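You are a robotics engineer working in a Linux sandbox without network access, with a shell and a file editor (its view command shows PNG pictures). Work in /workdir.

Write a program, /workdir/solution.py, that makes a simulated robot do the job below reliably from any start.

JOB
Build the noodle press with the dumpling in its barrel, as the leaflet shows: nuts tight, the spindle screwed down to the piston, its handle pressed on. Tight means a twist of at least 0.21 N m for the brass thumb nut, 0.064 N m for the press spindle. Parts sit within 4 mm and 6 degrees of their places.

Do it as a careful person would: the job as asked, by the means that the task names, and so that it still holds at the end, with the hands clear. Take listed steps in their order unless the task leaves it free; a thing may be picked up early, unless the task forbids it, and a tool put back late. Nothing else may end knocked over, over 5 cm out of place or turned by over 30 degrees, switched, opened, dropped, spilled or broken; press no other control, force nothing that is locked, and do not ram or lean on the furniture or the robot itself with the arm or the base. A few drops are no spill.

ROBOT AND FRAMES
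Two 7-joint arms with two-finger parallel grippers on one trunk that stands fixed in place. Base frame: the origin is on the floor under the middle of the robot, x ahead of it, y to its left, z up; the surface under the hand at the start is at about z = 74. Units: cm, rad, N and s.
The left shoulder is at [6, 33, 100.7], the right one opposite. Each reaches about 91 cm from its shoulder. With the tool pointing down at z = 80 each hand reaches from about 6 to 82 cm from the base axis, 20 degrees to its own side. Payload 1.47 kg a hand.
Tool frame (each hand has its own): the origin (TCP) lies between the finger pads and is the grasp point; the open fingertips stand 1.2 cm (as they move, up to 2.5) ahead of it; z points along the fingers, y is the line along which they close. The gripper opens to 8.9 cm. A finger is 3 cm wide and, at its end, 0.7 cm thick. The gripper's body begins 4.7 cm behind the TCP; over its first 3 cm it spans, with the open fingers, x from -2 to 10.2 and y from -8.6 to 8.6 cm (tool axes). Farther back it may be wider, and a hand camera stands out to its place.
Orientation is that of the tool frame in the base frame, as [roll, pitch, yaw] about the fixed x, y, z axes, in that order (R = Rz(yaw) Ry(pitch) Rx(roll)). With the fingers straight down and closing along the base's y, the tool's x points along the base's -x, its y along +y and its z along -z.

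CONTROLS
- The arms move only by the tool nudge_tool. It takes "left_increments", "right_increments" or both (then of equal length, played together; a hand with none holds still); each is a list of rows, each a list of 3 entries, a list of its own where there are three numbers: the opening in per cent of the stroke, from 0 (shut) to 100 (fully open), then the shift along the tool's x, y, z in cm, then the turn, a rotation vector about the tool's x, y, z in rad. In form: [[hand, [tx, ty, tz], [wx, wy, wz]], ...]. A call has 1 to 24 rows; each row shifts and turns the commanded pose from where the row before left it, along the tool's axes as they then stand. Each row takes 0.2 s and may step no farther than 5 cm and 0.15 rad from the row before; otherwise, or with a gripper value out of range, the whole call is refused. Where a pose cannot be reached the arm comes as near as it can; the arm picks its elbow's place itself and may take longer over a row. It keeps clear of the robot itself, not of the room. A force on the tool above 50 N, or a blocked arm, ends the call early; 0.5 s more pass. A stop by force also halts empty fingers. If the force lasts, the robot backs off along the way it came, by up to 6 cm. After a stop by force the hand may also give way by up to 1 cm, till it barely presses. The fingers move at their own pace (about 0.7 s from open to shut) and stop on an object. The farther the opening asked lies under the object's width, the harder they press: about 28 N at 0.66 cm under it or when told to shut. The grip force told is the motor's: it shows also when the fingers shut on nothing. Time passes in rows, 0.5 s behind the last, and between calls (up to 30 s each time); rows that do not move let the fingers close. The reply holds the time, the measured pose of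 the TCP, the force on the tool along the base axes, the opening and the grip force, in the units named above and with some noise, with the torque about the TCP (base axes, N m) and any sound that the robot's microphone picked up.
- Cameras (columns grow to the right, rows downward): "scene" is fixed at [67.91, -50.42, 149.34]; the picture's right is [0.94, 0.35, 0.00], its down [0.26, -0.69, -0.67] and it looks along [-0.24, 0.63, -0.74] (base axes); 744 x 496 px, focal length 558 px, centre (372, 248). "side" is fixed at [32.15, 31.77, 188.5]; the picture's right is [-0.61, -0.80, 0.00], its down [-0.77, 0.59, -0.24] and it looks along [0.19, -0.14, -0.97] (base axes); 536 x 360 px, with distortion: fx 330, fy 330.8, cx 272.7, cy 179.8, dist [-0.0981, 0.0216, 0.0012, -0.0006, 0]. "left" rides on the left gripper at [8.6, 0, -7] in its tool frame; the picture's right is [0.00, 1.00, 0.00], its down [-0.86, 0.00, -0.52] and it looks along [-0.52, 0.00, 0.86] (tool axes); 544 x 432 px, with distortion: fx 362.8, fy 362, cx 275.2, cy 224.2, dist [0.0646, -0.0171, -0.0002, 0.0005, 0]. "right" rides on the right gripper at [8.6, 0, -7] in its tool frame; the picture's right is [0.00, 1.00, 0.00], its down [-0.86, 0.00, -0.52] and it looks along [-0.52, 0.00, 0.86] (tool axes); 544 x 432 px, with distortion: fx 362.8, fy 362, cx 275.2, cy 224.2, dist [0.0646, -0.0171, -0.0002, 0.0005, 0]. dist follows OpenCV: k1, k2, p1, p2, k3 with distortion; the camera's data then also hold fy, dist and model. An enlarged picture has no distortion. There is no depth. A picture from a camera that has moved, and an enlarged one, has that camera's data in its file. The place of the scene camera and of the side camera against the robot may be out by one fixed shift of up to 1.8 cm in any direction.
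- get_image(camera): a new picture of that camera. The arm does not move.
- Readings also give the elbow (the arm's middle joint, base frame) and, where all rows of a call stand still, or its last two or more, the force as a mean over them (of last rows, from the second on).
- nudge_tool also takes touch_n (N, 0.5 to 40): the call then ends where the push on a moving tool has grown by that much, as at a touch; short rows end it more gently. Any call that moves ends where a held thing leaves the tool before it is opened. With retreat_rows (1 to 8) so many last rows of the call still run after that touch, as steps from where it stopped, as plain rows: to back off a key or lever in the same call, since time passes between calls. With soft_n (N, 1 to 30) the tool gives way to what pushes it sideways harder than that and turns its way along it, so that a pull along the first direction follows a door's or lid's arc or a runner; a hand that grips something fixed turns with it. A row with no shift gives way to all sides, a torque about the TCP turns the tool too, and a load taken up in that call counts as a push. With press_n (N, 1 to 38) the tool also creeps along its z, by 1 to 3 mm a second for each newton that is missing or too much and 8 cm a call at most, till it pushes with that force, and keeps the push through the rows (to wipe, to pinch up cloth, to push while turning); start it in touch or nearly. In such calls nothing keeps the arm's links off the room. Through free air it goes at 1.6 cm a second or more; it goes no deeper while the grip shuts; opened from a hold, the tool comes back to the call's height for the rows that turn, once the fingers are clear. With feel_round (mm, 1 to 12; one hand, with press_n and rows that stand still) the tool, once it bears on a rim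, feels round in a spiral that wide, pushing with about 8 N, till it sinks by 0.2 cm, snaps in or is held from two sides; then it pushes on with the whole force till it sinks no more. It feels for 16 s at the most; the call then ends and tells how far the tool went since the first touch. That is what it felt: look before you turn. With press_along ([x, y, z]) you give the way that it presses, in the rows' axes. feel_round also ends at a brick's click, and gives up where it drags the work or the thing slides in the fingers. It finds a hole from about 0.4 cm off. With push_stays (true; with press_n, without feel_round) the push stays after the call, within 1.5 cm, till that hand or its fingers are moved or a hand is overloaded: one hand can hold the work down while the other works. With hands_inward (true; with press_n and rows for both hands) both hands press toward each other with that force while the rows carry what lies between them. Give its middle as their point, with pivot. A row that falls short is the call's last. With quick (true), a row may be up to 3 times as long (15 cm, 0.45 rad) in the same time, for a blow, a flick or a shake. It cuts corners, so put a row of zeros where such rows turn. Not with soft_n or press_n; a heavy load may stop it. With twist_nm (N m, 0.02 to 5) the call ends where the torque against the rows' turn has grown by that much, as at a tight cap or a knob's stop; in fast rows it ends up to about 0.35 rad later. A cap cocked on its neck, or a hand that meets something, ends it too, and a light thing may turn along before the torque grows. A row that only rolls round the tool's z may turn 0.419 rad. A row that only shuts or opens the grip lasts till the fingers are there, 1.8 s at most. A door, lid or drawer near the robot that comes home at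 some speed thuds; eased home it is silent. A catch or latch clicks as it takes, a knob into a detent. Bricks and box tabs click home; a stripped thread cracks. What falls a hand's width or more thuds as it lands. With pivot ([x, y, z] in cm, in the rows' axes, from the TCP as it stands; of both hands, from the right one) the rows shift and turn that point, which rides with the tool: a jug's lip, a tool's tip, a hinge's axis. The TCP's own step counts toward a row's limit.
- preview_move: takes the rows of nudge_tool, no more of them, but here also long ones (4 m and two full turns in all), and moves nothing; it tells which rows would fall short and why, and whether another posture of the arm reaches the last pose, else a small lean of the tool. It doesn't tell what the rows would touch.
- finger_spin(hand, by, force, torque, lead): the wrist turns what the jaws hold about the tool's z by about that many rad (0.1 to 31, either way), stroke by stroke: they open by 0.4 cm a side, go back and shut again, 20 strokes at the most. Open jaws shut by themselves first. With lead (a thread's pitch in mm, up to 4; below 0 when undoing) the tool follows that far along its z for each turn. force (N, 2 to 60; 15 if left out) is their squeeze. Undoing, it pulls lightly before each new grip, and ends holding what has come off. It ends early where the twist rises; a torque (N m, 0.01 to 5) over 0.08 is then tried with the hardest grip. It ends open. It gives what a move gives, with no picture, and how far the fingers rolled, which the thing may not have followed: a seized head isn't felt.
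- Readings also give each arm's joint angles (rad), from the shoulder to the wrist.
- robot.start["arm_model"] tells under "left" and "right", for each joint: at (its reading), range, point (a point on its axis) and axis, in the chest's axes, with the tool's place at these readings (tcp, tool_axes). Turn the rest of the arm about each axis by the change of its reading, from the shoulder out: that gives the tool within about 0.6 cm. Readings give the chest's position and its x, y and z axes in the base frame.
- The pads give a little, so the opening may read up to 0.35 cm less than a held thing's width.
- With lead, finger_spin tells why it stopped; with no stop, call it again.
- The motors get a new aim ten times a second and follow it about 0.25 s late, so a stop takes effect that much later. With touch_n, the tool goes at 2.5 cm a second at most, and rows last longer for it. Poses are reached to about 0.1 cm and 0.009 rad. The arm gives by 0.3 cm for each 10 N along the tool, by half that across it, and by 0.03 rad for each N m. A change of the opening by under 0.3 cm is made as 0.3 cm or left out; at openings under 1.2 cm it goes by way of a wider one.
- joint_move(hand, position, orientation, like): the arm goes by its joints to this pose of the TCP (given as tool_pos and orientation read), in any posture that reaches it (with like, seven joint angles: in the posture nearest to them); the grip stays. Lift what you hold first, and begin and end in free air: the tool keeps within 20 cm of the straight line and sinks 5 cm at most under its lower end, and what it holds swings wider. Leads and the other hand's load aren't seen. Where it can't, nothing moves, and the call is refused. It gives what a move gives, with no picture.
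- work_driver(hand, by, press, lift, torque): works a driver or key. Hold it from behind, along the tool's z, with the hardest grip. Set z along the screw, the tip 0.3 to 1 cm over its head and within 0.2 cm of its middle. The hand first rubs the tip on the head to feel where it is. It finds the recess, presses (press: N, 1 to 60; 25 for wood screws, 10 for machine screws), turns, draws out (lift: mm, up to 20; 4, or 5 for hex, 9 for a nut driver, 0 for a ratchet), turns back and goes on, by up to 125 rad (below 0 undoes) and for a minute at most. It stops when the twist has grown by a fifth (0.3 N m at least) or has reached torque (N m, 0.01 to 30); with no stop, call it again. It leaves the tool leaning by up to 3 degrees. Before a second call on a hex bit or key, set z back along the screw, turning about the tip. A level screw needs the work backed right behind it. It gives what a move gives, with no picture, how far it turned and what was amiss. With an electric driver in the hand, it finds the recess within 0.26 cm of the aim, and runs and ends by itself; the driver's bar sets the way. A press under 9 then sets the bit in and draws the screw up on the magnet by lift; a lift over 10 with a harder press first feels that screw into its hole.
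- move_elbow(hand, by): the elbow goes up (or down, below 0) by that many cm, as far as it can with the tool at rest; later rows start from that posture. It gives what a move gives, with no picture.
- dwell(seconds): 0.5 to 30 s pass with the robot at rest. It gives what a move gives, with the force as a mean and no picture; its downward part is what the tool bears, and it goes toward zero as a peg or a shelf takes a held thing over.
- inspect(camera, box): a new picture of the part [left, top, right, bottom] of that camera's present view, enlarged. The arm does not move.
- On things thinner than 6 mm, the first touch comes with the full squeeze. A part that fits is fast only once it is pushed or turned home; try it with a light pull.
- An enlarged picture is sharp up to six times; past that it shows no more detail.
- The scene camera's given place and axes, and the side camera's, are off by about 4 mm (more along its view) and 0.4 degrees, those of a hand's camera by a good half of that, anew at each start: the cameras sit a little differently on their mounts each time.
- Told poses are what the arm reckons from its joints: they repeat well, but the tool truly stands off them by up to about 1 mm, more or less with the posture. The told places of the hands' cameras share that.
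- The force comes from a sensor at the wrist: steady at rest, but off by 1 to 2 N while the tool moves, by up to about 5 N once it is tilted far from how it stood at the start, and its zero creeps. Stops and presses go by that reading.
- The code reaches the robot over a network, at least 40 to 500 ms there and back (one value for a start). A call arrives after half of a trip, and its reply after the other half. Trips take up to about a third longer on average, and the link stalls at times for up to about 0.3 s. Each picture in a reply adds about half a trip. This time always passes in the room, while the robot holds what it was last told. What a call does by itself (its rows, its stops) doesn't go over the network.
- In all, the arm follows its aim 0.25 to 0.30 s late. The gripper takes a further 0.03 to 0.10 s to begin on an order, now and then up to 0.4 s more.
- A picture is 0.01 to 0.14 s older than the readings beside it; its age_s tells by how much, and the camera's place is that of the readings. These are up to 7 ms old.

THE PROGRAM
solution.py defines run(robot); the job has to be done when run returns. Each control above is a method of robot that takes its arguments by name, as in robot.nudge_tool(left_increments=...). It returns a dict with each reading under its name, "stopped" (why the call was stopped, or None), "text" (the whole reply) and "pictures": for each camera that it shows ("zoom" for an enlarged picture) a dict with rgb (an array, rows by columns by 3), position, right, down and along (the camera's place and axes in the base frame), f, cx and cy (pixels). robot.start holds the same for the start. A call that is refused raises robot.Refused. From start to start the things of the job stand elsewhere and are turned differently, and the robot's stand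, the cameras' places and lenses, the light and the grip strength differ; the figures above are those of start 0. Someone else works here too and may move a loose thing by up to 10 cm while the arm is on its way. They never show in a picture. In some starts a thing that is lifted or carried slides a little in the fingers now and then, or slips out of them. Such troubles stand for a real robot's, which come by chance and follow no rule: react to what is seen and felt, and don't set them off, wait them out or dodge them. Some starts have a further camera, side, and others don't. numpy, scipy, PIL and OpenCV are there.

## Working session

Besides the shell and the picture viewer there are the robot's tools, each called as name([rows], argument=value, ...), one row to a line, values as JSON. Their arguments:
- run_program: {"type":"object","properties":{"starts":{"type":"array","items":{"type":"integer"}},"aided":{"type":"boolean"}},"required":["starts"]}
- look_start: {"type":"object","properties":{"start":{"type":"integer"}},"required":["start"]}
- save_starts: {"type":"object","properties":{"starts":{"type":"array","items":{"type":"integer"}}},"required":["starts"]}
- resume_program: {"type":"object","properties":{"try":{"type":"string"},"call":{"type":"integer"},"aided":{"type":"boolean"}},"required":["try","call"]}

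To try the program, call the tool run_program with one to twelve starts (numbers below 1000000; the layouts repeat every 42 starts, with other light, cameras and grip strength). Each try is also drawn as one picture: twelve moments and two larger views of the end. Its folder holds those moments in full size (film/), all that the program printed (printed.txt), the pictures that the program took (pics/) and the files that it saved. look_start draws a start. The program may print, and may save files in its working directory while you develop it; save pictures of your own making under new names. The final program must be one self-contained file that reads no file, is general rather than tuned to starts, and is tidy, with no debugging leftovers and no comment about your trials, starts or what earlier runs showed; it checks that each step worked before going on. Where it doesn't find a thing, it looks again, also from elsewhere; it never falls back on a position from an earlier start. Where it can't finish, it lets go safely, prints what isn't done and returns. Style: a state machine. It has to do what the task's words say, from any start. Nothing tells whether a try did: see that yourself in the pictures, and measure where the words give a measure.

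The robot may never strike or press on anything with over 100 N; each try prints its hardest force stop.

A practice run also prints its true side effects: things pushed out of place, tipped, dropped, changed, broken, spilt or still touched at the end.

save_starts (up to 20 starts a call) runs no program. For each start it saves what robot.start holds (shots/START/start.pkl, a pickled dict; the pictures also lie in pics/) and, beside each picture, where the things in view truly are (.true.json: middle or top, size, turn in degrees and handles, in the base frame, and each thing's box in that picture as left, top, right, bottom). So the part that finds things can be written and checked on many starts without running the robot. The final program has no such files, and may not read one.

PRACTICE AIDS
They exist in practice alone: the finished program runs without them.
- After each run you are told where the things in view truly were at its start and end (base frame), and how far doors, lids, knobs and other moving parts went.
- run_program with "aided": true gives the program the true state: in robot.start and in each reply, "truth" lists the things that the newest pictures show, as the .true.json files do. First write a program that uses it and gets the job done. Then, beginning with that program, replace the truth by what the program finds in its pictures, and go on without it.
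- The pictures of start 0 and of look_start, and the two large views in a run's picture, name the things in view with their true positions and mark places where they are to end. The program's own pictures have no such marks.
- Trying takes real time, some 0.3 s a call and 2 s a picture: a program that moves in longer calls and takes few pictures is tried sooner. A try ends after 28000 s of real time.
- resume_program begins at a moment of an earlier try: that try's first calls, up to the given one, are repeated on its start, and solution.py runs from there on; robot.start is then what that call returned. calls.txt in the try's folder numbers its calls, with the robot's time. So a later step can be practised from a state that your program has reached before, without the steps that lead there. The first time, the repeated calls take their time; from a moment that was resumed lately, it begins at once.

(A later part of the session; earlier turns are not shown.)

```bash
cd /workdir && cat src/f_job.py
```

```text
# ----------------------------------------------------------------------------- the job

MOUNT_PLAY = np.array([0.3, 0.3, 0.3, 0.006, 0.006, 0.006])
PATIENCE = 7    # troubles with one part before the job is given up
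NEAR = [Pose(), *(Pose(polar(0.16, k * math.pi / 3)) for k in (0, 2, 4, 1, 3, 5))]  # where a part is tried first
WIDE = [Pose(polar(0.32, k * math.pi / 5)) for k in range(10)]                      # and then
WIGGLE = [*np.linspace(0.03, 0.18, 6), *np.linspace(0.15, -0.18, 12), *[-0.14] * 4]  # turns that let a square peg in


class State(enum.Enum):
    SURVEY = enum.auto()        # find the trays and all parts
    CHOOSE = enum.auto()        # pick the next part, the hand and the grasp
    REACH = enum.auto()         # bring the hand up to the part
    GRASP = enum.auto()         # take it and lift it
    PUT_DOWN = enum.auto()      # stand it on a tray, to be taken anew
    ALIGN = enum.auto()         # carry it to the press and line it up
    SEAT = enum.auto()          # lower it into its place
    RELEASE = enum.auto()       # let go and draw back
    CHECK = enum.auto()         # see that it sits where it should
    SCREW = enum.auto()         # turn it tight
    PRESS = enum.auto()         # press it on from above
    RECOVER = enum.auto()       # get clear after trouble
    SEARCH = enum.auto()        # find a part that is not where it was
    FIND_PRESS = enum.auto()    # find the press where it has been moved
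    GAUGE = enum.auto()         # feel how far a long part has slid in the fingers
    FINISH = enum.auto()
    GIVE_UP = enum.auto()
    END = enum.auto()


class Job:
    """The state machine: each state is the method of its name, which returns the next state."""

    def __init__(self, robot):
        self.link = Link(robot)
        self.arms = [Arm(self.link, hand) for hand in ("right", "left")]
        self.arm = None         # the one at work; the other is parked
        self.scene = Scene()
        self.todo = [step for step in LEAFLET for _ in range(step.count)]
        self.part = self.plan = None
        self.origin = None      # where the held part was taken
        self.failed = []        # the plans that ran into trouble with this part, once for each trouble

    @property
    def step(self):
        return self.todo[0]

    def run(self, state=State.SURVEY):
        while state is not State.END:
            try:
                state = self.enter(state)
            except Trouble as trouble:
                print(f"{self.step.kind if self.todo else 'at the end'}: {trouble}")
                self.failed.append(self.plan)
                if state in (State.FINISH, State.GIVE_UP):
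                    state = State.END
                elif state is State.SURVEY or len(self.failed) > PATIENCE + 1:
                    state = State.GIVE_UP
                else:
                    state = State.RECOVER

    def enter(self, state):
        return getattr(self, state.name.lower())()

    # ------------------------------------------------------------------ moving and looking

    def park(self, arm):
        if norm(arm.pose.p - arm.parking.p) > 2:
            arm.move(*route(arm, arm.parking, self.scene))

    def travel(self, arm, goal, **options):
        """Moves a hand to goal round everything, with the other one out of the way."""
        if arm is not self.arm:
            if self.arm:
                self.park(self.arm)
            self.arm = arm
        if abs(arm.reading("joint angles")[2]) > 0.9 and not arm.load and norm(goal.p - arm.pose.p) > 15:
            self.park(arm)
            arm.unwind()
        arm.move(*route(arm, goal, self.scene), **options)

    def look_from(self, arm, tool):
        """The views from a tool pose: one, or none if there is no such pose or no way to it."""
        with contextlib.suppress(NoWay):
            if tool:
                self.travel(arm, tool)
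                return [arm.look()]
        return []

    def look_round(self, arm, target, stations):
        """Views of target from (turn, lean, distance) stations, or from this side of those out of reach."""
        views, points = [], self.scene.obstacles(arm.load)
        for turn, lean, distance in stations:
            tools = (arm.viewpoint(target, turn, lean, distance), arm.viewpoint(target, turn / 2, 40, distance))
            usable = (tool for tool in tools if arm.slack([tool])[0] > 0 and room(arm, points, tool) > SAFE)
            views += self.look_from(arm, next(usable, None))
        return views

    def see_press(self, views, step=0.2, count=5):
        """Corrects the press's pose as this hand sees it; tells whether it is where it was.

        The dish has play in its seat, so it tells nothing and is only taken along.
        """
        scene = self.scene
        foot, before = scene.press[0], scene.press[0].pose
        seen = follow_sliding(views, [body for body in scene.press if body.kind != "dish"], step, count, scene.bodies)
        for dish in scene.built("dish"):
            dish.pose = foot.pose @ before.inverse() @ dish.pose
        return seen > LIKELY and norm(foot.pose.p - before.p) < 0.6

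    # ------------------------------------------------------------------------------ survey

    def survey(self):
        views = {arm: [arm.last_view] for arm in self.arms}
        for arm in self.arms:
            arm.unwind()
        for arm, y in zip(self.arms + self.arms[1:], (-20, 20, 58)):
            views[arm] += self.look_round(arm, np.array([52, y, TRAY]), [(0, 22, 44)])
        rounds = [[(95, 0, 45), (-95, 0, 45), (0, 30, 40)], [(50, 15, 41), (-50, 15, 41), (140, 0, 45)]]
        for stations in rounds:
            trays = find_trays(sum(views.values(), []), (54, 18), (40, 76))
            for arm in self.arms if trays else ():
                tray = min(trays, key=lambda tray: abs(tray.pose.p[1] - 40 * arm.side))
                views[arm] += self.look_round(arm, tray.pose(TRAY * UP), stations)
            self.take_stock(views)
            if not self.missing():
                return State.CHOOSE
        raise Trouble("not found: " + ", ".join(self.missing()))

    def surveyor(self, point):
        """The arm on whose side of the trays' middle a point lies; the left one has the foot, too."""
        return self.arms[int(point[1] > np.mean([tray.pose.p[1] for tray in self.scene.trays]) - 9)]

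    def missing(self):
        found = [body.kind for body in self.scene.bodies]
        return [kind for kind, count in [("foot", 1)] + [(step.kind, step.count) for step in LEAFLET]
                if found.count(kind) < count]

    def take_stock(self, views):
        """Finds the trays and the parts in both hands' views, and corrects the cameras' poses by them."""
        scene, every = self.scene, sum(views.values(), [])
        scene.loose, scene.press, scene.holders = [], [], []
        for kinds, reach in ((("foot", "dish", "plate", "cup", "barrel", "dumpling", "piston", "yoke", "nut"), 0.7),
                             (("leg", "sleeve", "spindle", "handle"), 0.3)):
            scene.trays = find_trays(every, (54, 18), (40, 76))
            if not scene.trays:
                return
            found = [each for kind in kinds for each in self.candidates(every, kind)]
            for score, body in sorted(found, key=first, reverse=True):
                if score > FAINT and body.kind in self.missing() and scene.is_free(body, 0.15):
                    (scene.press if body.kind == "foot" else scene.loose).append(body)
            for arm in self.arms:
                own = [Group([body], [0.5, 0.5, 0, 0, 0, 0.05 * bool(body.shape.period)])
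                       for body in scene.bodies if self.surveyor(body.pose.p) is arm]
                arm.mount = fit(views[arm], own, reach, scene.bodies, MOUNT_PLAY)
        for body in scene.press:
            body.pose = upright(body.pose.p, wrap(body.pose.yaw, THIRD))
        scene.holders = [Body(STANDS[body.kind], upright([*body.pose.p[:2], TRAY]))
                         for body in scene.loose if body.kind in STANDS]

    def candidates(self, views, kind):
        """Places where the views show a part standing: the foot on the table, the others on the trays."""
        def floor(places):
            depth, tray = self.scene.depth(places), TRAY + 0.1 * (kind in IN_HOLDERS)
            return np.where(depth < -5, TABLE, np.nan) if kind == "foot" else np.where(depth > 1, tray, np.nan)

        most = 2 if kind == "foot" else 4 + STEPS[kind].count
        found = search(views, kind, Pose(), (54, 18), (34, 70), floor, most, self.scene.bodies)
        for _, body in found if kind in IN_HOLDERS else ():
            body.pose = upright(body.pose.p, max(self.scene.trays, key=lambda tray: tray.depth(body.pose.p)).pose.yaw)
        return found

    # --------------------------------------------------------------------- fetching a part

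    def choose(self):
        if not self.todo:
            return State.FINISH
        if self.part not in self.scene.loose:
            self.part = min((body for body in self.scene.loose if body.kind == self.step.kind),
                            key=lambda body: norm(body.pose.p - self.scene.press[0].pose.p))
        planner = plan_righting if self.part.is_toppled else plan_for
        self.plan = planner(self.arms, self.step, self.part, self.scene, list(filter(None, self.failed)))
        return State.REACH

    def reach(self):
        arm, part, scene = self.plan.arm, self.part, self.scene
        arm.grip(self.step.opening)
        for height, step in ((3, 0.3), (0, 0.15)):
            self.travel(arm, self.plan.take.near(part.pose) + height * UP)
            seen = follow_sliding([arm.look()], [part], step, 4, scene.loose + scene.press)
            if seen <= (FAINT if part.kind in IN_HOLDERS or part.is_toppled else CLEAR):
                raise Trouble("it is not where it was")
        return State.GRASP

    def come_in(self, grasp):
        """Brings the open fingers round the part, feeling for anything in their way."""
        arm, near, goal = self.arm, grasp.near(self.part.pose), self.part.pose @ grasp.pose
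        arm.follow([near, *arm.between(near, goal, 0.5)], touch_n=7)
        if norm(arm.pose.p - goal.p) > 0.3:
            raise Trouble("the fingers met something on their way in")

    def is_held(self):
        """Whether the part is between the fingers: by the feel, or by sight if it is too soft for that."""
        arm, step = self.arm, self.step
        if abs(arm.width - step.width) > 0.3 + 0.15 * step.width:
            return False
        return arm.reading("gripper_force") > 0.55 or step.kind == "dumpling" and is_pale([arm.look()], self.part)

    def check_hold(self):
        if not self.is_held():
            raise Trouble("it is not in the fingers")

    def grasp(self):
        arm, self.origin = self.arm, self.part.pose
        self.come_in(self.plan.take)
        if self.step.squeeze:   # the fingers stop beside a soft part first, so as not to hit it at speed
            arm.grip(self.step.width + 0.25)
        arm.grip(self.step.squeeze)
        self.check_hold()
        arm.take(self.part)
        arm.hold.p[1] = self.plan.take.pose.inverse().p[1]
        arm.move(arm.pose + 3.5 * UP, step=0.8)
        self.check_hold()
        return State.PUT_DOWN if self.plan.spot else State.ALIGN

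    def see_load(self):
        """Takes a view, and corrects the held part's pose by it: it may have slid down or along the pads."""
        self.check_hold()
        arm, view = self.arm, self.arm.look()
        if self.step.kind == "dumpling":    # squeezed, it no longer has its drawn shape
            return view
        along = polar(1, heading(arm.pose.R[:, 1]) + math.pi / 2)
        slides = [Pose(shift * along) for shift in np.arange(-1.6, 1.7, 0.2)]
        slides += [Pose(-shift * UP) for shift in np.arange(0.2, self.step.overlap, 0.15) if not self.step.probes]
        if self.step.kind == "leg" and self.plan in self.failed:    # meeting something may have tilted it
            pads = arm.pose @ Pose((fingertip(self.step.width) - 1.5) * UP)
            slides += [pads @ Pose(R=rot([0, tilt, 0])) @ pads.inverse() for tilt in np.arange(-0.2, 0.2, 0.015)]
        play = [0.2, 0.1, 0.1, 0.03, 0.02, 0.003] if self.step.kind == "dish" else [0.2, 0.05, 0.03, 0.003, 0.02, 0.003]
        before = arm.load.pose.R
        track([view], [arm.load], arm.pose, play, slides, 0.2, 0.1, self.scene.press)
        if self.step.kind == "leg" and norm(rotvec(before.T @ arm.load.pose.R)) < 0.022:
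            arm.load.pose = Pose(arm.load.pose.p, before)   # seen from above, so small a tilt is unsure
        arm.take(arm.load)
        return view

    def put_down(self):
        arm, part, spot = self.arm, self.part, self.plan.spot
        self.travel(arm, self.plan.tool(spot) + 4.5 * UP)
        self.see_load()
        arm.move(self.plan.tool(spot) + 3.1 * UP)
        arm.creep(-3.6 * UP, 5, 0.15)
        self.let_go()
        if not part.is_toppled:
            part.pose = upright(part.pose.p, part.pose.yaw)
        part.pose = part.pose + (spot(part.shape.skin)[:, 2].min() - part.skin[:, 2].min()) * UP
        self.failed.append(None)
        return State.CHOOSE if len(self.failed) <= PATIENCE else State.GIVE_UP

    def let_go(self):
        """Opens the fingers and draws them back along their axis."""
        arm = self.arm
        arm.load, arm.asked = None, self.step.opening
        arm.nudge([(STILL, STILL)] * 2 + [(-self.step.back / 4 * UP, STILL)] * 4)

    # ---------------------------------------------------------------------- building it in

    def gap(self):
        """How far the part is above its place."""
        return self.part.pose.p[2] - self.scene.place(self.step).p[2]

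    def hover(self, height, aside=Pose()):
        """The tool pose that holds the part that far above where it meets its guide."""
        return self.plan.tool(self.scene.place(self.step) @ aside) + (self.step.entry + height) * UP

    def lower(self, gap, touch, pace):
        """Lowers the held part to that gap, or until it meets that force."""
        if self.gap() > gap:
            self.arm.creep((gap - self.gap()) * UP, touch, pace)
        self.check_hold()

    def see_place(self, view):
        """Corrects the poses of the press and of the part's guides; tells whether the press is there."""
        if not self.see_press([view]):
            return False
        guides, frame = self.scene.guides(self.step), upright(self.scene.press[0].pose.p)
        if guides[0].kind != "foot":
            fit([view], [Group(guides, [0.05, 0.05, 0, 0, 0, 0.002], frame)], 0.25, self.scene.bodies)
        return True

    def align(self):
        arm, scene, hover = self.arm, self.scene, self.hover(3.5 + self.step.sag)
        shifts = sorted(itertools.product((0, -3), (0, 3, -3, 6, -6), (0, 3)), key=norm)
        tools = [hover + (hover.R @ [x, y, 0] * [1, 1, 0] + z * UP) for x, y, z in shifts]
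        self.travel(arm, lookout(arm, tools, scene.aims(self.step), scene) or hover)
< truncated lines 297-328 >
...  if step.kind in ("plate", "yoke"):
            asides = NEAR + [upright(yaw=-0.02), upright(yaw=0.02)] + WIDE
        elif step.kind == "leg" and self.failed.count(self.plan) % 2:   # its square peg may be turned
            asides = [aside @ upright(yaw=turn) for aside in NEAR[:4] for turn in (0.39, 0.78, -0.78, -0.39)]
        self.link.heard.clear()
        if not self.feel_way(asides):
            raise Trouble("it does not go in")
        for _ in range(3):
            if self.gap() > 1:
                self.lower(0.7, 10, 0.5)
        for depth, push in [(0.6 + push / 30, push) for push in step.pushes] or [(0, 4)]:
            self.lower(-depth, push, 0.1)
            if self.gap() < 0.25:
                break
        if not -0.45 < self.gap() < min(max(step.entry - 0.9, 0.45), 3.7):
            raise Trouble("it does not come to rest in its place")
        if step.kind == "leg":
            self.free_peg()
        return State.RELEASE

    def free_peg(self):
        """Turns a leg's square peg to one end of its play and back to the middle, where it does not bind."""
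        self.arm.follow([self.arm.swung(angle) + -0.2 * UP for angle in (0, 0.1, 0.1, 0.043, 0.043, 0.043)])

    def release(self):
        scene, part = self.scene, self.part
        self.let_go()
        part.pose = scene.place(self.step)
        if part.kind == "dumpling":
            part.pose.p[2] = scene.built("barrel")[0].pose.p[2]
        scene.loose.remove(part)
        scene.press.append(part)
        return State.CHECK

    def inspect_press(self, aims):
        """Views of the press from where the hand sees the most of some points."""
        arm, stations = self.arm, itertools.product((24, 32), (0, 15, 30, -15), (0, 40, -40, 80, -80, 120, -120))
        tools = [arm.viewpoint(aims.mean(0), turn, lean, distance) for distance, lean, turn in stations]
        tools.sort(key=lambda tool: norm(tool.p - arm.pose.p) + 10 * abs(arm.turn(tool) - arm.turn(arm.pose)))
        return self.look_from(arm, lookout(arm, tools, aims, self.scene)) or [arm.look()]

    def is_snapped(self):
        return self.part.kind == "handle" and "snap" in self.link.heard

    def is_in_place(self, body, views):
        """Whether the views show a part upright in its place; a leg that they miss gets a second look."""
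        found, others = Body(body.kind, body.pose), [other for other in self.scene.bodies if other is not body]
        if body.kind == "leg":
            seen = follow_leaning(views, found, others) or follow_leaning(
                self.look_round(self.arm, body.middle, [(50, 0, 38), (-50, 0, 38)]), found, others)
            return seen > 0 and found.pose.tilt < 0.04
        fit(views, [Group([found], [0.3, 0.3, 0.3, 0.04, 0.04, 0])], 0.5, others)
        if max(likeness([view], [found], others) or 0 for view in views) < LIKELY:
            return False
        if body.kind == "dumpling":
            return is_pale(views[1:], found, in_brass=True)
        off = found.middle - body.middle
        return self.is_snapped() or (norm(off[:2]) < 0.39 and abs(off[2]) < 0.55 and found.pose.tilt < 0.09)

    def check(self):
        part, scene, legs = self.part, self.scene, self.scene.built("leg")
        crown = part.skin[part.shape.skin[:, 2] > part.shape.height - 0.1] + 0.1 * UP
        views = [self.arm.look(), *self.inspect_press(np.r_[crown, *[[leg.top + UP] * 4 for leg in legs]])]
        if not self.see_press(views):
            return State.FIND_PRESS
        for body in legs[::-1] if part.kind == "leg" else [part]:
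            if not self.is_in_place(body, views):
                self.part = body
                scene.press.remove(body)
                scene.loose.append(body)
                raise Trouble("it is not in its place")
        if self.step.thread:
            return State.SCREW
        return State.PRESS if part.kind == "handle" and not self.is_snapped() else self.done()

    def done(self):
        self.todo.pop(0)
        self.failed = []
        return State.CHOOSE

    # ------------------------------------------------------------------------ making it fast

    def screw(self):
        part, step, thread = self.part, self.step, self.step.thread
        seat, home = self.scene.press[0].pose.p[2] + np.array([step.seat, thread.home])
        start = part.pose + (seat - part.pose.p[2]) * UP
        arm, run = plan_strokes(self.arms, step, start, self.scene.obstacles(part))
        arm.grip(step.opening)
        self.travel(arm, run[0].near(part.pose))
        if not self.see_press([arm.look()]):
            return State.FIND_PRESS
        self.come_in(run[0])
        turned, seated, tight = 0.0, False, False
        while not tight:
            if turned > 70:
                raise Trouble("it does not get tight")
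            idle = arm.reading("ft_torque")[2]
            arm.grip(0)
            self.check_hold()
            before = arm.turn(arm.pose)
            if seated:
                seated, tight = False, self.withstands(idle + thread.tight + 0.07)
            else:   # pads that slide over a seated part's knurl do not always stop the stroke
                stopped = self.stroke(run, part.pose.p[2] - home < 1.2 * thread.pitch)
                seated = stopped or arm.reading("ft_torque")[2] > idle + 0.06 or part.pose.p[2] <= home
            angle = before - arm.turn(arm.pose)
            turned += angle
            part.pose.p[2] = max(home, part.pose.p[2] - angle * thread.pitch / (2 * math.pi))
            if not tight:
                arm.grip(step.opening)
                self.swing_back(run)
        if part.pose.p[2] - home > 0.4 * (seat - home):
            raise Trouble("it jams before it is down")
        self.let_go()
        part.pose.p[2] = home
        return self.done()

    def stroke(self, run, slowly):
        """Turns the held part clockwise as far as the wrist goes; tells whether the twist stopped it."""
        arm, thread, span = self.arm, self.step.thread, rad(15) * (len(run) - 1)
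        sink, twist = -(0.1 + span * thread.pitch / (4 * math.pi)) * UP, thread.tight + 0.13
        if run[0].lean:
            poses = [self.part.pose @ grasp.pose + sink for grasp in run]
            return arm.follow([pose for a, b in zip([arm.pose, *poses], poses) for pose in arm.between(a, b)],
                              twist_nm=twist)
        count = math.ceil(span / (0.13 if slowly else 0.3))
        arm.nudge([(sink @ arm.pose.R, STILL)])
        return arm.nudge([(STILL, span / count * UP)] * count, twist_nm=twist)

    def withstands(self, twist):
        """Turns the held part on by small steps; tells whether the twist, read at rest, gets that high."""
        arm, axis = self.arm, upright(self.part.pose.p)
        step = arm.pose.inverse() @ axis @ upright(yaw=-0.1) @ axis.inverse() @ arm.pose
        for _ in range(9):
            arm.nudge([(step.p, rotvec(step.R))])
            if arm.reading("ft_torque")[2] >= twist:
                return True
        return False

    def swing_back(self, run):
        """Brings the open fingers back to the start of a stroke."""
        arm, poses = self.arm, [self.part.pose @ grasp.pose for grasp in reversed(run)]
        if run[0].lean:
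            arm.move(*[pose for pose in poses[:-1] if arm.turn(pose) > arm.turn(arm.pose)], poses[-1])
        else:
            angle = arm.turn(poses[-1]) - arm.turn(arm.pose)
            count = max(1, math.ceil(angle / 0.4))
            arm.nudge([(STILL, -angle / count * UP)] * count)
            arm.follow([poses[-1]])

    def press(self):
        """Presses on the handle's hub with the shut fingers until it snaps on."""
        arm, tools = self.arm, [self.part.pose @ grasp.pose for grasp in grasps(self.step, (0, 10, -10, 20, -20))]
        tools = [Pose(self.part.top + 1.5 * UP - fingertip(0) * tool.R[:, 2], tool.R) for tool in tools]
        arm.grip(0)
        self.travel(arm, next((tool for tool, slack in zip(tools, arm.slack(tools)) if slack > 0), tools[0]))
        if arm.creep(-2.3 * UP, 6, 0.1):
            for force in (22, 30, 38):
                if not self.is_snapped():
                    arm.press_down(force, [arm.pose] * 12)
        arm.move(arm.pose + 4 * UP)
        arm.grip(self.step.opening)
        if not self.is_snapped():
            raise Trouble("it does not snap on")
        return State.CHECK

    # ----------------------------------------------------------------------------- trouble

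    def recover(self):
        arm, part, step, scene = self.arm, self.part, self.step, self.scene
        over = arm.load and norm((part.pose.p - scene.place(step).p)[:2]) < 1.5
        if arm.load and self.is_held():
            if over and self.gap() < step.entry + 3:
                arm.move(arm.pose + (step.entry + 3.5 - self.gap()) * UP, step=0.8)
            if len(self.failed) > PATIENCE:
                return State.GIVE_UP
            if not step.probes and self.failed.count(self.plan) > 1:
                self.plan = Plan(arm, self.plan.take, self.plan.take, self.origin)
            return State.PUT_DOWN if self.plan.spot else State.GAUGE if step.probes and over else State.ALIGN
        if over:
            return State.RELEASE
        if arm.load:
            arm.load, part.pose = None, upright([*part.pose.p[:2], TRAY], part.pose.yaw)
        if clearance(scene.obstacles(), arm.pose, arm.width) < SAFE:
            self.let_go()
        if len(self.failed) > PATIENCE:
            return State.GIVE_UP
        return State.CHECK if part in scene.press else State.SEARCH

    def search(self):
        """Looks closely at one hint after another, until the lost part shows clearly."""
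        best = (LIKELY, None)
        for spot in self.hints():
            best = max([best, *self.sightings(self.look_closely(spot), spot, 3)], key=first)
            if best[0] > CLEAR:
                break
        if not best[1]:
            raise Trouble("it is nowhere to be seen")
        self.part.pose = best[1].pose
        return State.CHOOSE

    def searcher(self, spot):
        """The arm that is nearest to a spot, with its fingers out of the picture."""
        arm = min(self.arms, key=lambda arm: norm(spot - arm.shoulder))
        arm.grip(STROKE)
        return arm

    def hints(self):
        """Spots where the lost part may be: round where it was last, then round the trays and the press."""
        part, scene, tried = self.part, self.scene, []
        for pose, span in [(part.pose, 16), *((each.pose, 26) for each in scene.trays + scene.press[:1])]:
            centre = np.array([*pose.p[:2], TRAY])
            views = self.look_round(self.searcher(centre), centre, [(70, 10, 42), (-70, 10, 42), (0, 30, 40)])
            found = sorted(self.sightings(views, centre, span), key=first, reverse=True)
            spots = [body.middle for score, body in found if score > FAINT]
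            if part.kind == "nut":
                spots[:0] = brassy_spots(views, centre, span, [body for body in scene.bodies if body is not part])
            fresh = (spot for spot in spots if all(norm(spot - other) > 2.5 for other in tried))
            for spot in itertools.islice(fresh, 3):
                tried.append(spot)
                yield spot

    def look_closely(self, spot):
        """Views of a spot from two sides, from as near as the part's size and the things round it allow."""
        arm, shape, views = self.searcher(spot), self.part.shape, []
        near, aims = 15 + max(2 * shape.radius, shape.height), spot + [polar(1, angle, 0.5) for angle in range(6)]
        for side in (1, -1):
            stations = itertools.product((0, 6, 14), (0, 15, 30, -15), (50, 20, 90, 130))
            tools = [arm.viewpoint(spot, side * turn, lean, near + more) for more, lean, turn in stations]
            views += self.look_from(arm, lookout(arm, tools, aims, self.scene))
        return views

    def sightings(self, views, centre, span):
        """Where the lost part may be round centre, standing, lying, propped up or stuck: (likeness, body)."""
        part, scene, found = self.part, self.scene, []
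        scene.loose.remove(part)
        for rest in (upright(yaw=part.pose.yaw), *(part.shape.resting(rad(tilt)) for tilt in self.step.falls)):
            for flat, body in search(views, part.kind, rest, centre, (span, span), scene.floor, 5, scene.bodies):
                askew = Body(part.kind, body.pose)
                propped = follow_leaning(views, askew, scene.bodies) and follow_leaning(views, askew, scene.bodies)
                doubt = 0.05 * body.is_toppled + (propped > flat) * np.clip(scene.sunk(askew) - 0.1, 0, 0.2)
                score, body = max((flat, body), (propped - 0.05, askew), key=first)
                if scene.is_free(body, -0.5 if score > 0.6 else -0.1):
                    found.append((score - doubt, body))
        stuck = Body(part.kind, part.pose)
        if (score := follow_leaning(views, stuck, scene.bodies)) > CLEAR:
            found.append((score, stuck))
        scene.loose.append(part)
        return found

    def find_press(self):
        scene = self.scene
        views = self.look_round(self.arm, scene.press[0].pose.p, [(0, 20, 48), (60, 10, 48), (-60, 10, 48)])
        for step, count in ((0.8, 15), (0.4, 3)):
            self.see_press(views, step, count)
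        raise Trouble("the press has been moved" if self.see_press(views) else "the press is nowhere to be seen")

    def gauge(self):
        arm, step, place = self.arm, self.step, self.scene.place(self.step)
        arm.hold = self.plan.take.pose.inverse()
        points, spots = self.scene.obstacles(arm.load), [place @ Pose(probe) for probe in step.probes]
        spot = max(spots, key=lambda spot: clearance(points, self.plan.tool(spot), arm.width))
        self.travel(arm, self.plan.tool(spot) + (step.entry + 3.5) * UP)
        if not arm.creep(-(step.entry + 4) * UP, 5, 0.12):
            raise Trouble("its lower end meets nothing")
        self.check_hold()
        arm.load.pose = arm.load.pose + (spot.p[2] - arm.load.pose.p[2]) * UP
        arm.take(arm.load)
        arm.move(arm.pose + (step.entry + 3.5) * UP)
        return State.ALIGN

    # ----------------------------------------------------------------------------- the end

    def finish(self):
        print("The noodle press is built.")
        for arm in self.arms:
            self.park(arm)
        return State.END

    def give_up(self):
        print("Not done:", ", ".join(step.kind for step in self.todo))
        arm = self.arm
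        if arm and arm.load:
            with contextlib.suppress(Trouble):
                self.travel(arm, self.origin @ arm.hold.inverse() + 4.5 * UP)
            arm.creep((TABLE - 0.5 - arm.load.pose.p[2]) * UP, 5, 0.2)
            self.let_go()
        for arm in self.arms:
            self.park(arm)
        return State.END


def run(robot):
    Job(robot).run()
```

```bash
cd /workdir && sed -n 292,335p src/f_job.py; cat src/d_arm.py
```

```text
    def align(self):
        arm, scene, hover = self.arm, self.scene, self.hover(3.5 + self.step.sag)
        shifts = sorted(itertools.product((0, -3), (0, 3, -3, 6, -6), (0, 3)), key=norm)
        tools = [hover + (hover.R @ [x, y, 0] * [1, 1, 0] + z * UP) for x, y, z in shifts]
        self.travel(arm, lookout(arm, tools, scene.aims(self.step), scene) or hover)
        if not self.see_place(self.see_load()):
            return State.FIND_PRESS
        self.travel(arm, self.hover(0.9), step=0.4, touch_n=7)
        view = self.see_load()
        if visible(scene.aims(self.step), view, scene.bodies).mean() > 0.2 and not self.see_place(view):
            raise Trouble("the press does not show")
        return State.SEAT

    def has_entered(self):
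        return self.gap() < self.step.entry - min(self.step.entry, 0.9) / 2

    def feel_way(self, asides):
        """Tries the held part at poses beside its place until it goes in; tells whether it did."""
        arm, points = self.arm, self.scene.obstacles(self.part)
        for aside in asides:
            over = self.hover(1.1, aside)
            lifted = arm.pose + (over.p[2] - arm.pose.p[2]) * UP
            if abs(aside.yaw) > 0.1 and (clearance(points, over, arm.width) < 0.5 or arm.slack([over])[0] < 0):
                continue
            if not arm.follow([lifted, *arm.between(lifted, over), self.hover(0.5, aside)], touch_n=7):
                self.lower(max(self.step.entry - 0.9, 0) - 0.1, 5, 0.1)
                if self.step.kind == "leg" and not self.has_entered():
                    poses = [arm.swung(angle) for angle in WIGGLE]
                    arm.press_down(2.5, list(itertools.compress(poses, arm.slack(poses) > -0.1)))
            self.check_hold()
            if self.has_entered():
                return True
        return False

    def seat(self):
        step, asides = self.step, NEAR + WIDE
        if step.kind in ("plate", "yoke"):
            asides = NEAR + [upright(yaw=-0.02), upright(yaw=0.02)] + WIDE
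        elif step.kind == "leg" and self.failed.count(self.plan) % 2:   # its square peg may be turned
            asides = [aside @ upright(yaw=turn) for aside in NEAR[:4] for turn in (0.39, 0.78, -0.78, -0.39)]
        self.link.heard.clear()
        if not self.feel_way(asides):
            raise Trouble("it does not go in")
        for _ in range(3):


# -------------------------------------------------------------------------------- arms

STROKE = 8.89   # the fingers' widest opening
STILL = [0.0, 0.0, 0.0]


class Trouble(Exception):
    """Something did not go as planned."""


class NoWay(Trouble):
    """A hand cannot get to a pose without coming too near to something."""


class Link:
    """The robot, its latest readings and the sounds that it has heard."""

    def __init__(self, robot):
        self.robot, self.reply, self.heard = robot, robot.start, set()

    def call(self, control, **arguments):
        try:
            reply = getattr(self.robot, control)(**arguments)
        except self.robot.Refused as refusal:
            raise Trouble(f"{control} was refused: {refusal}") from refusal
        for sounds in re.findall(r"heard: (.*)", reply["text"]):
            self.heard.update(re.findall(r"\w+", sounds))
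        self.reply = {**self.reply, "stopped": None, **reply}
        return self.reply


class Arm:
    """One arm with its hand, its camera and the part that it holds."""

    def __init__(self, link, hand):
        self.link, self.hand, self.side = link, hand, 1 if hand == "left" else -1
        start = link.robot.start
        chest, model = Pose(start["chest position"], np.array(start["chest axes"]).T), start["arm_model"][hand]
        self.zero, self.pivots = np.array(model["at"]), chest(model["point"])
        self.axes = np.array(model["axis"]) @ chest.R.T / norm(model["axis"], axis=1, keepdims=True)
        self.tool = chest @ Pose(model["tcp"], np.array(model["tool_axes"]).T)
        self.shoulder = self.pivots[0]
        self.parking = Pose([*(self.shoulder + polar(46, self.side * 0.6))[:2], 110], tool_axes(self.side * 0.6))
        self.mount = np.zeros(6)    # the correction of the camera's pose
        self.asked = STROKE
        self.load = None            # the held Body
        self.hold = None            # and its pose in the tool frame
        self.last_view = self.view()

    def reading(self, name):
        return self.link.reply[f"{self.hand}_{name}"]

    @property
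    def pose(self):
        return Pose(self.reading("tool_pos"), Rotation.from_euler("xyz", self.reading("orientation")).as_matrix())

    @property
    def width(self):
        return self.reading("width")

    def azimuth(self, point):
        return heading(point - self.shoulder)

    def turn(self, pose):
        """The side that the camera is on, from straight away from the shoulder."""
        return wrap(Pose(R=pose.R * [1, -1, -1]).yaw - self.azimuth(pose.p))

    def joints(self, poses):
        """Joint angles with the elbow up for tool poses; not a number where there are none."""
        p, R = np.array([pose.p for pose in poses]), np.array([pose.R for pose in poses])
        q = np.array([[-self.side * self.azimuth(pose.p), 0.2, 0, 1.8, 0, 1.2, self.side * self.turn(pose)]
                      for pose in poses])
        for _ in range(16):
            turned, shift, lines = np.tile(np.eye(3), (len(q), 1, 1)), np.zeros((len(q), 3)), []
            for pivot, axis, angles in zip(self.pivots, self.axes, (q - self.zero).T):
                pivot, axis = turned @ pivot + shift, turned @ axis
                spin = rot(axis * angles[:, None])
                turned, shift = spin @ turned, np.einsum("nij,nj->ni", spin, shift - pivot) + pivot
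                lines.append((pivot, axis))
            reached = turned @ self.tool.p + shift
            error = np.c_[(p - reached) / 30, rotvec(R @ (turned @ self.tool.R).transpose(0, 2, 1))]
            solved = norm(error, axis=1) < 0.004
            if solved.all():
                break
            rates = np.stack([np.c_[np.cross(axis, reached - pivot) / 30, axis] for pivot, axis in lines], 1)
            rates[:, 2] = 0
            change = np.linalg.solve(rates @ rates.transpose(0, 2, 1) + 3e-4 * np.eye(7), rates @ error[..., None])
            q += change[..., 0] / np.maximum(1, np.abs(change).max(1) / 0.4)
        return np.where(solved[:, None], q, np.nan)

    def slack(self, poses):
        """How far the joints stay from awkward angles at tool poses; below zero where they do not."""
        q = self.joints(poses).T
        return np.nan_to_num(np.min([q[3] - 0.62, 1.5 - np.abs(q[4]), q[5] - 0.2, 2.75 - np.abs(q[6])], 0), nan=-1)

    def between(self, a, b, step=4.0):
        """Poses from a to b, a row apart, turning the way round that the wrist can."""
        yaw = self.turn(b) - self.turn(a) + wrap(self.azimuth(b.p) - self.azimuth(a.p))
        rest = rotvec(a.R.T @ rot(-yaw * UP) @ b.R)
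        count = max(1, math.ceil(max(norm(b.p - a.p) / step, (abs(yaw) + norm(rest)) / 0.14)))
        return [Pose(a.p + t * (b.p - a.p), rot(t * yaw * UP) @ a.R @ rot(t * rest))
                for t in np.arange(1, count + 1) / count]

    def call(self, control, **arguments):
        """Works a control, keeps track of the load, and tells whether the call was cut short."""
        reply = self.link.call(control, **arguments)
        if self.load:
            self.load.pose = self.pose @ self.hold
        return bool(reply["stopped"])

    def nudge(self, steps, **options):
        """Plays (shift, turn) steps; tells whether they were cut short."""
        rows = [[100 * self.asked / STROKE, list(map(float, shift)), list(map(float, turn))] for shift, turn in steps]
        return any(self.call("nudge_tool", **{f"{self.hand}_increments": rows[k:k + 24]}, **options)
                   for k in range(0, len(rows), 24))

    def follow(self, poses, **options):
        steps = [a.inverse() @ b for a, b in zip([self.pose, *poses], poses)]
        return self.nudge([(step.p, rotvec(step.R)) for step in steps], **options)

    def move(self, *goals, step=4.0, **options):
        """Goes through the goals in straight lines, and makes sure that it got there."""
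        stops = [self.pose, *goals]
        stopped = self.follow([pose for a, b in zip(stops, goals) for pose in self.between(a, b, step)], **options)
        for _ in range(2):
            miss = self.pose.inverse() @ goals[-1]
            if norm(miss.p) < 0.25 and norm(rotvec(miss.R)) < 0.02:
                return
            if stopped or norm(miss.p) > 4:
                break
            stopped = self.follow(self.between(self.pose, goals[-1], 1.0))
        if stopped or norm(miss.p) > 1:
            raise Trouble(f"the {self.hand} hand fell short: {self.link.reply['stopped']}")

    def creep(self, shift, touch, step):
        """Shifts the hand until it meets a force; tells whether it did."""
        return self.follow(self.between(self.pose, self.pose + shift, step), touch_n=touch)

    def press_down(self, force, poses):
        """Keeps pushing downward with a force while it goes through some poses."""
        self.follow(poses, press_n=force, press_along=(-UP @ self.pose.R).tolist())

    def swung(self, angle):
        """The tool pose that turns the load by an angle where it stands."""
        axis = upright(self.load.pose.p)
        return axis @ upright(yaw=angle) @ axis.inverse() @ self.pose

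    def grip(self, width):
        self.asked = min(max(float(width), 0.0), STROKE)
        self.nudge([(STILL, STILL)])

    def take(self, body):
        self.load, self.hold = body, self.pose.inverse() @ body.pose

    def unwind(self):
        """Goes to the parking place by the joints, which brings the elbow up."""
        self.move(self.pose + max(0, self.parking.p[2] - self.pose.p[2]) * UP)
        self.call("joint_move", hand=self.hand, position=self.parking.p.tolist(),
                  orientation=Rotation.from_matrix(self.parking.R).as_euler("xyz").tolist(),
                  like=self.joints([self.parking])[0].tolist())

    def view(self):
        """The view in the latest reply."""
        return View(self.link.reply["pictures"][self.hand], self.pose, self.width, self.mount)

    def look(self):
        self.call("get_image", camera=self.hand)
        self.last_view = self.view()
        return self.last_view

    def viewpoint(self, target, turn, lean, distance):
        """The tool pose from which the camera looks at target."""
        R = tool_axes(self.azimuth(target) + rad(turn), rad(lean))
        return Pose(target - R @ (CAMERA + distance * SIGHT), R)
```

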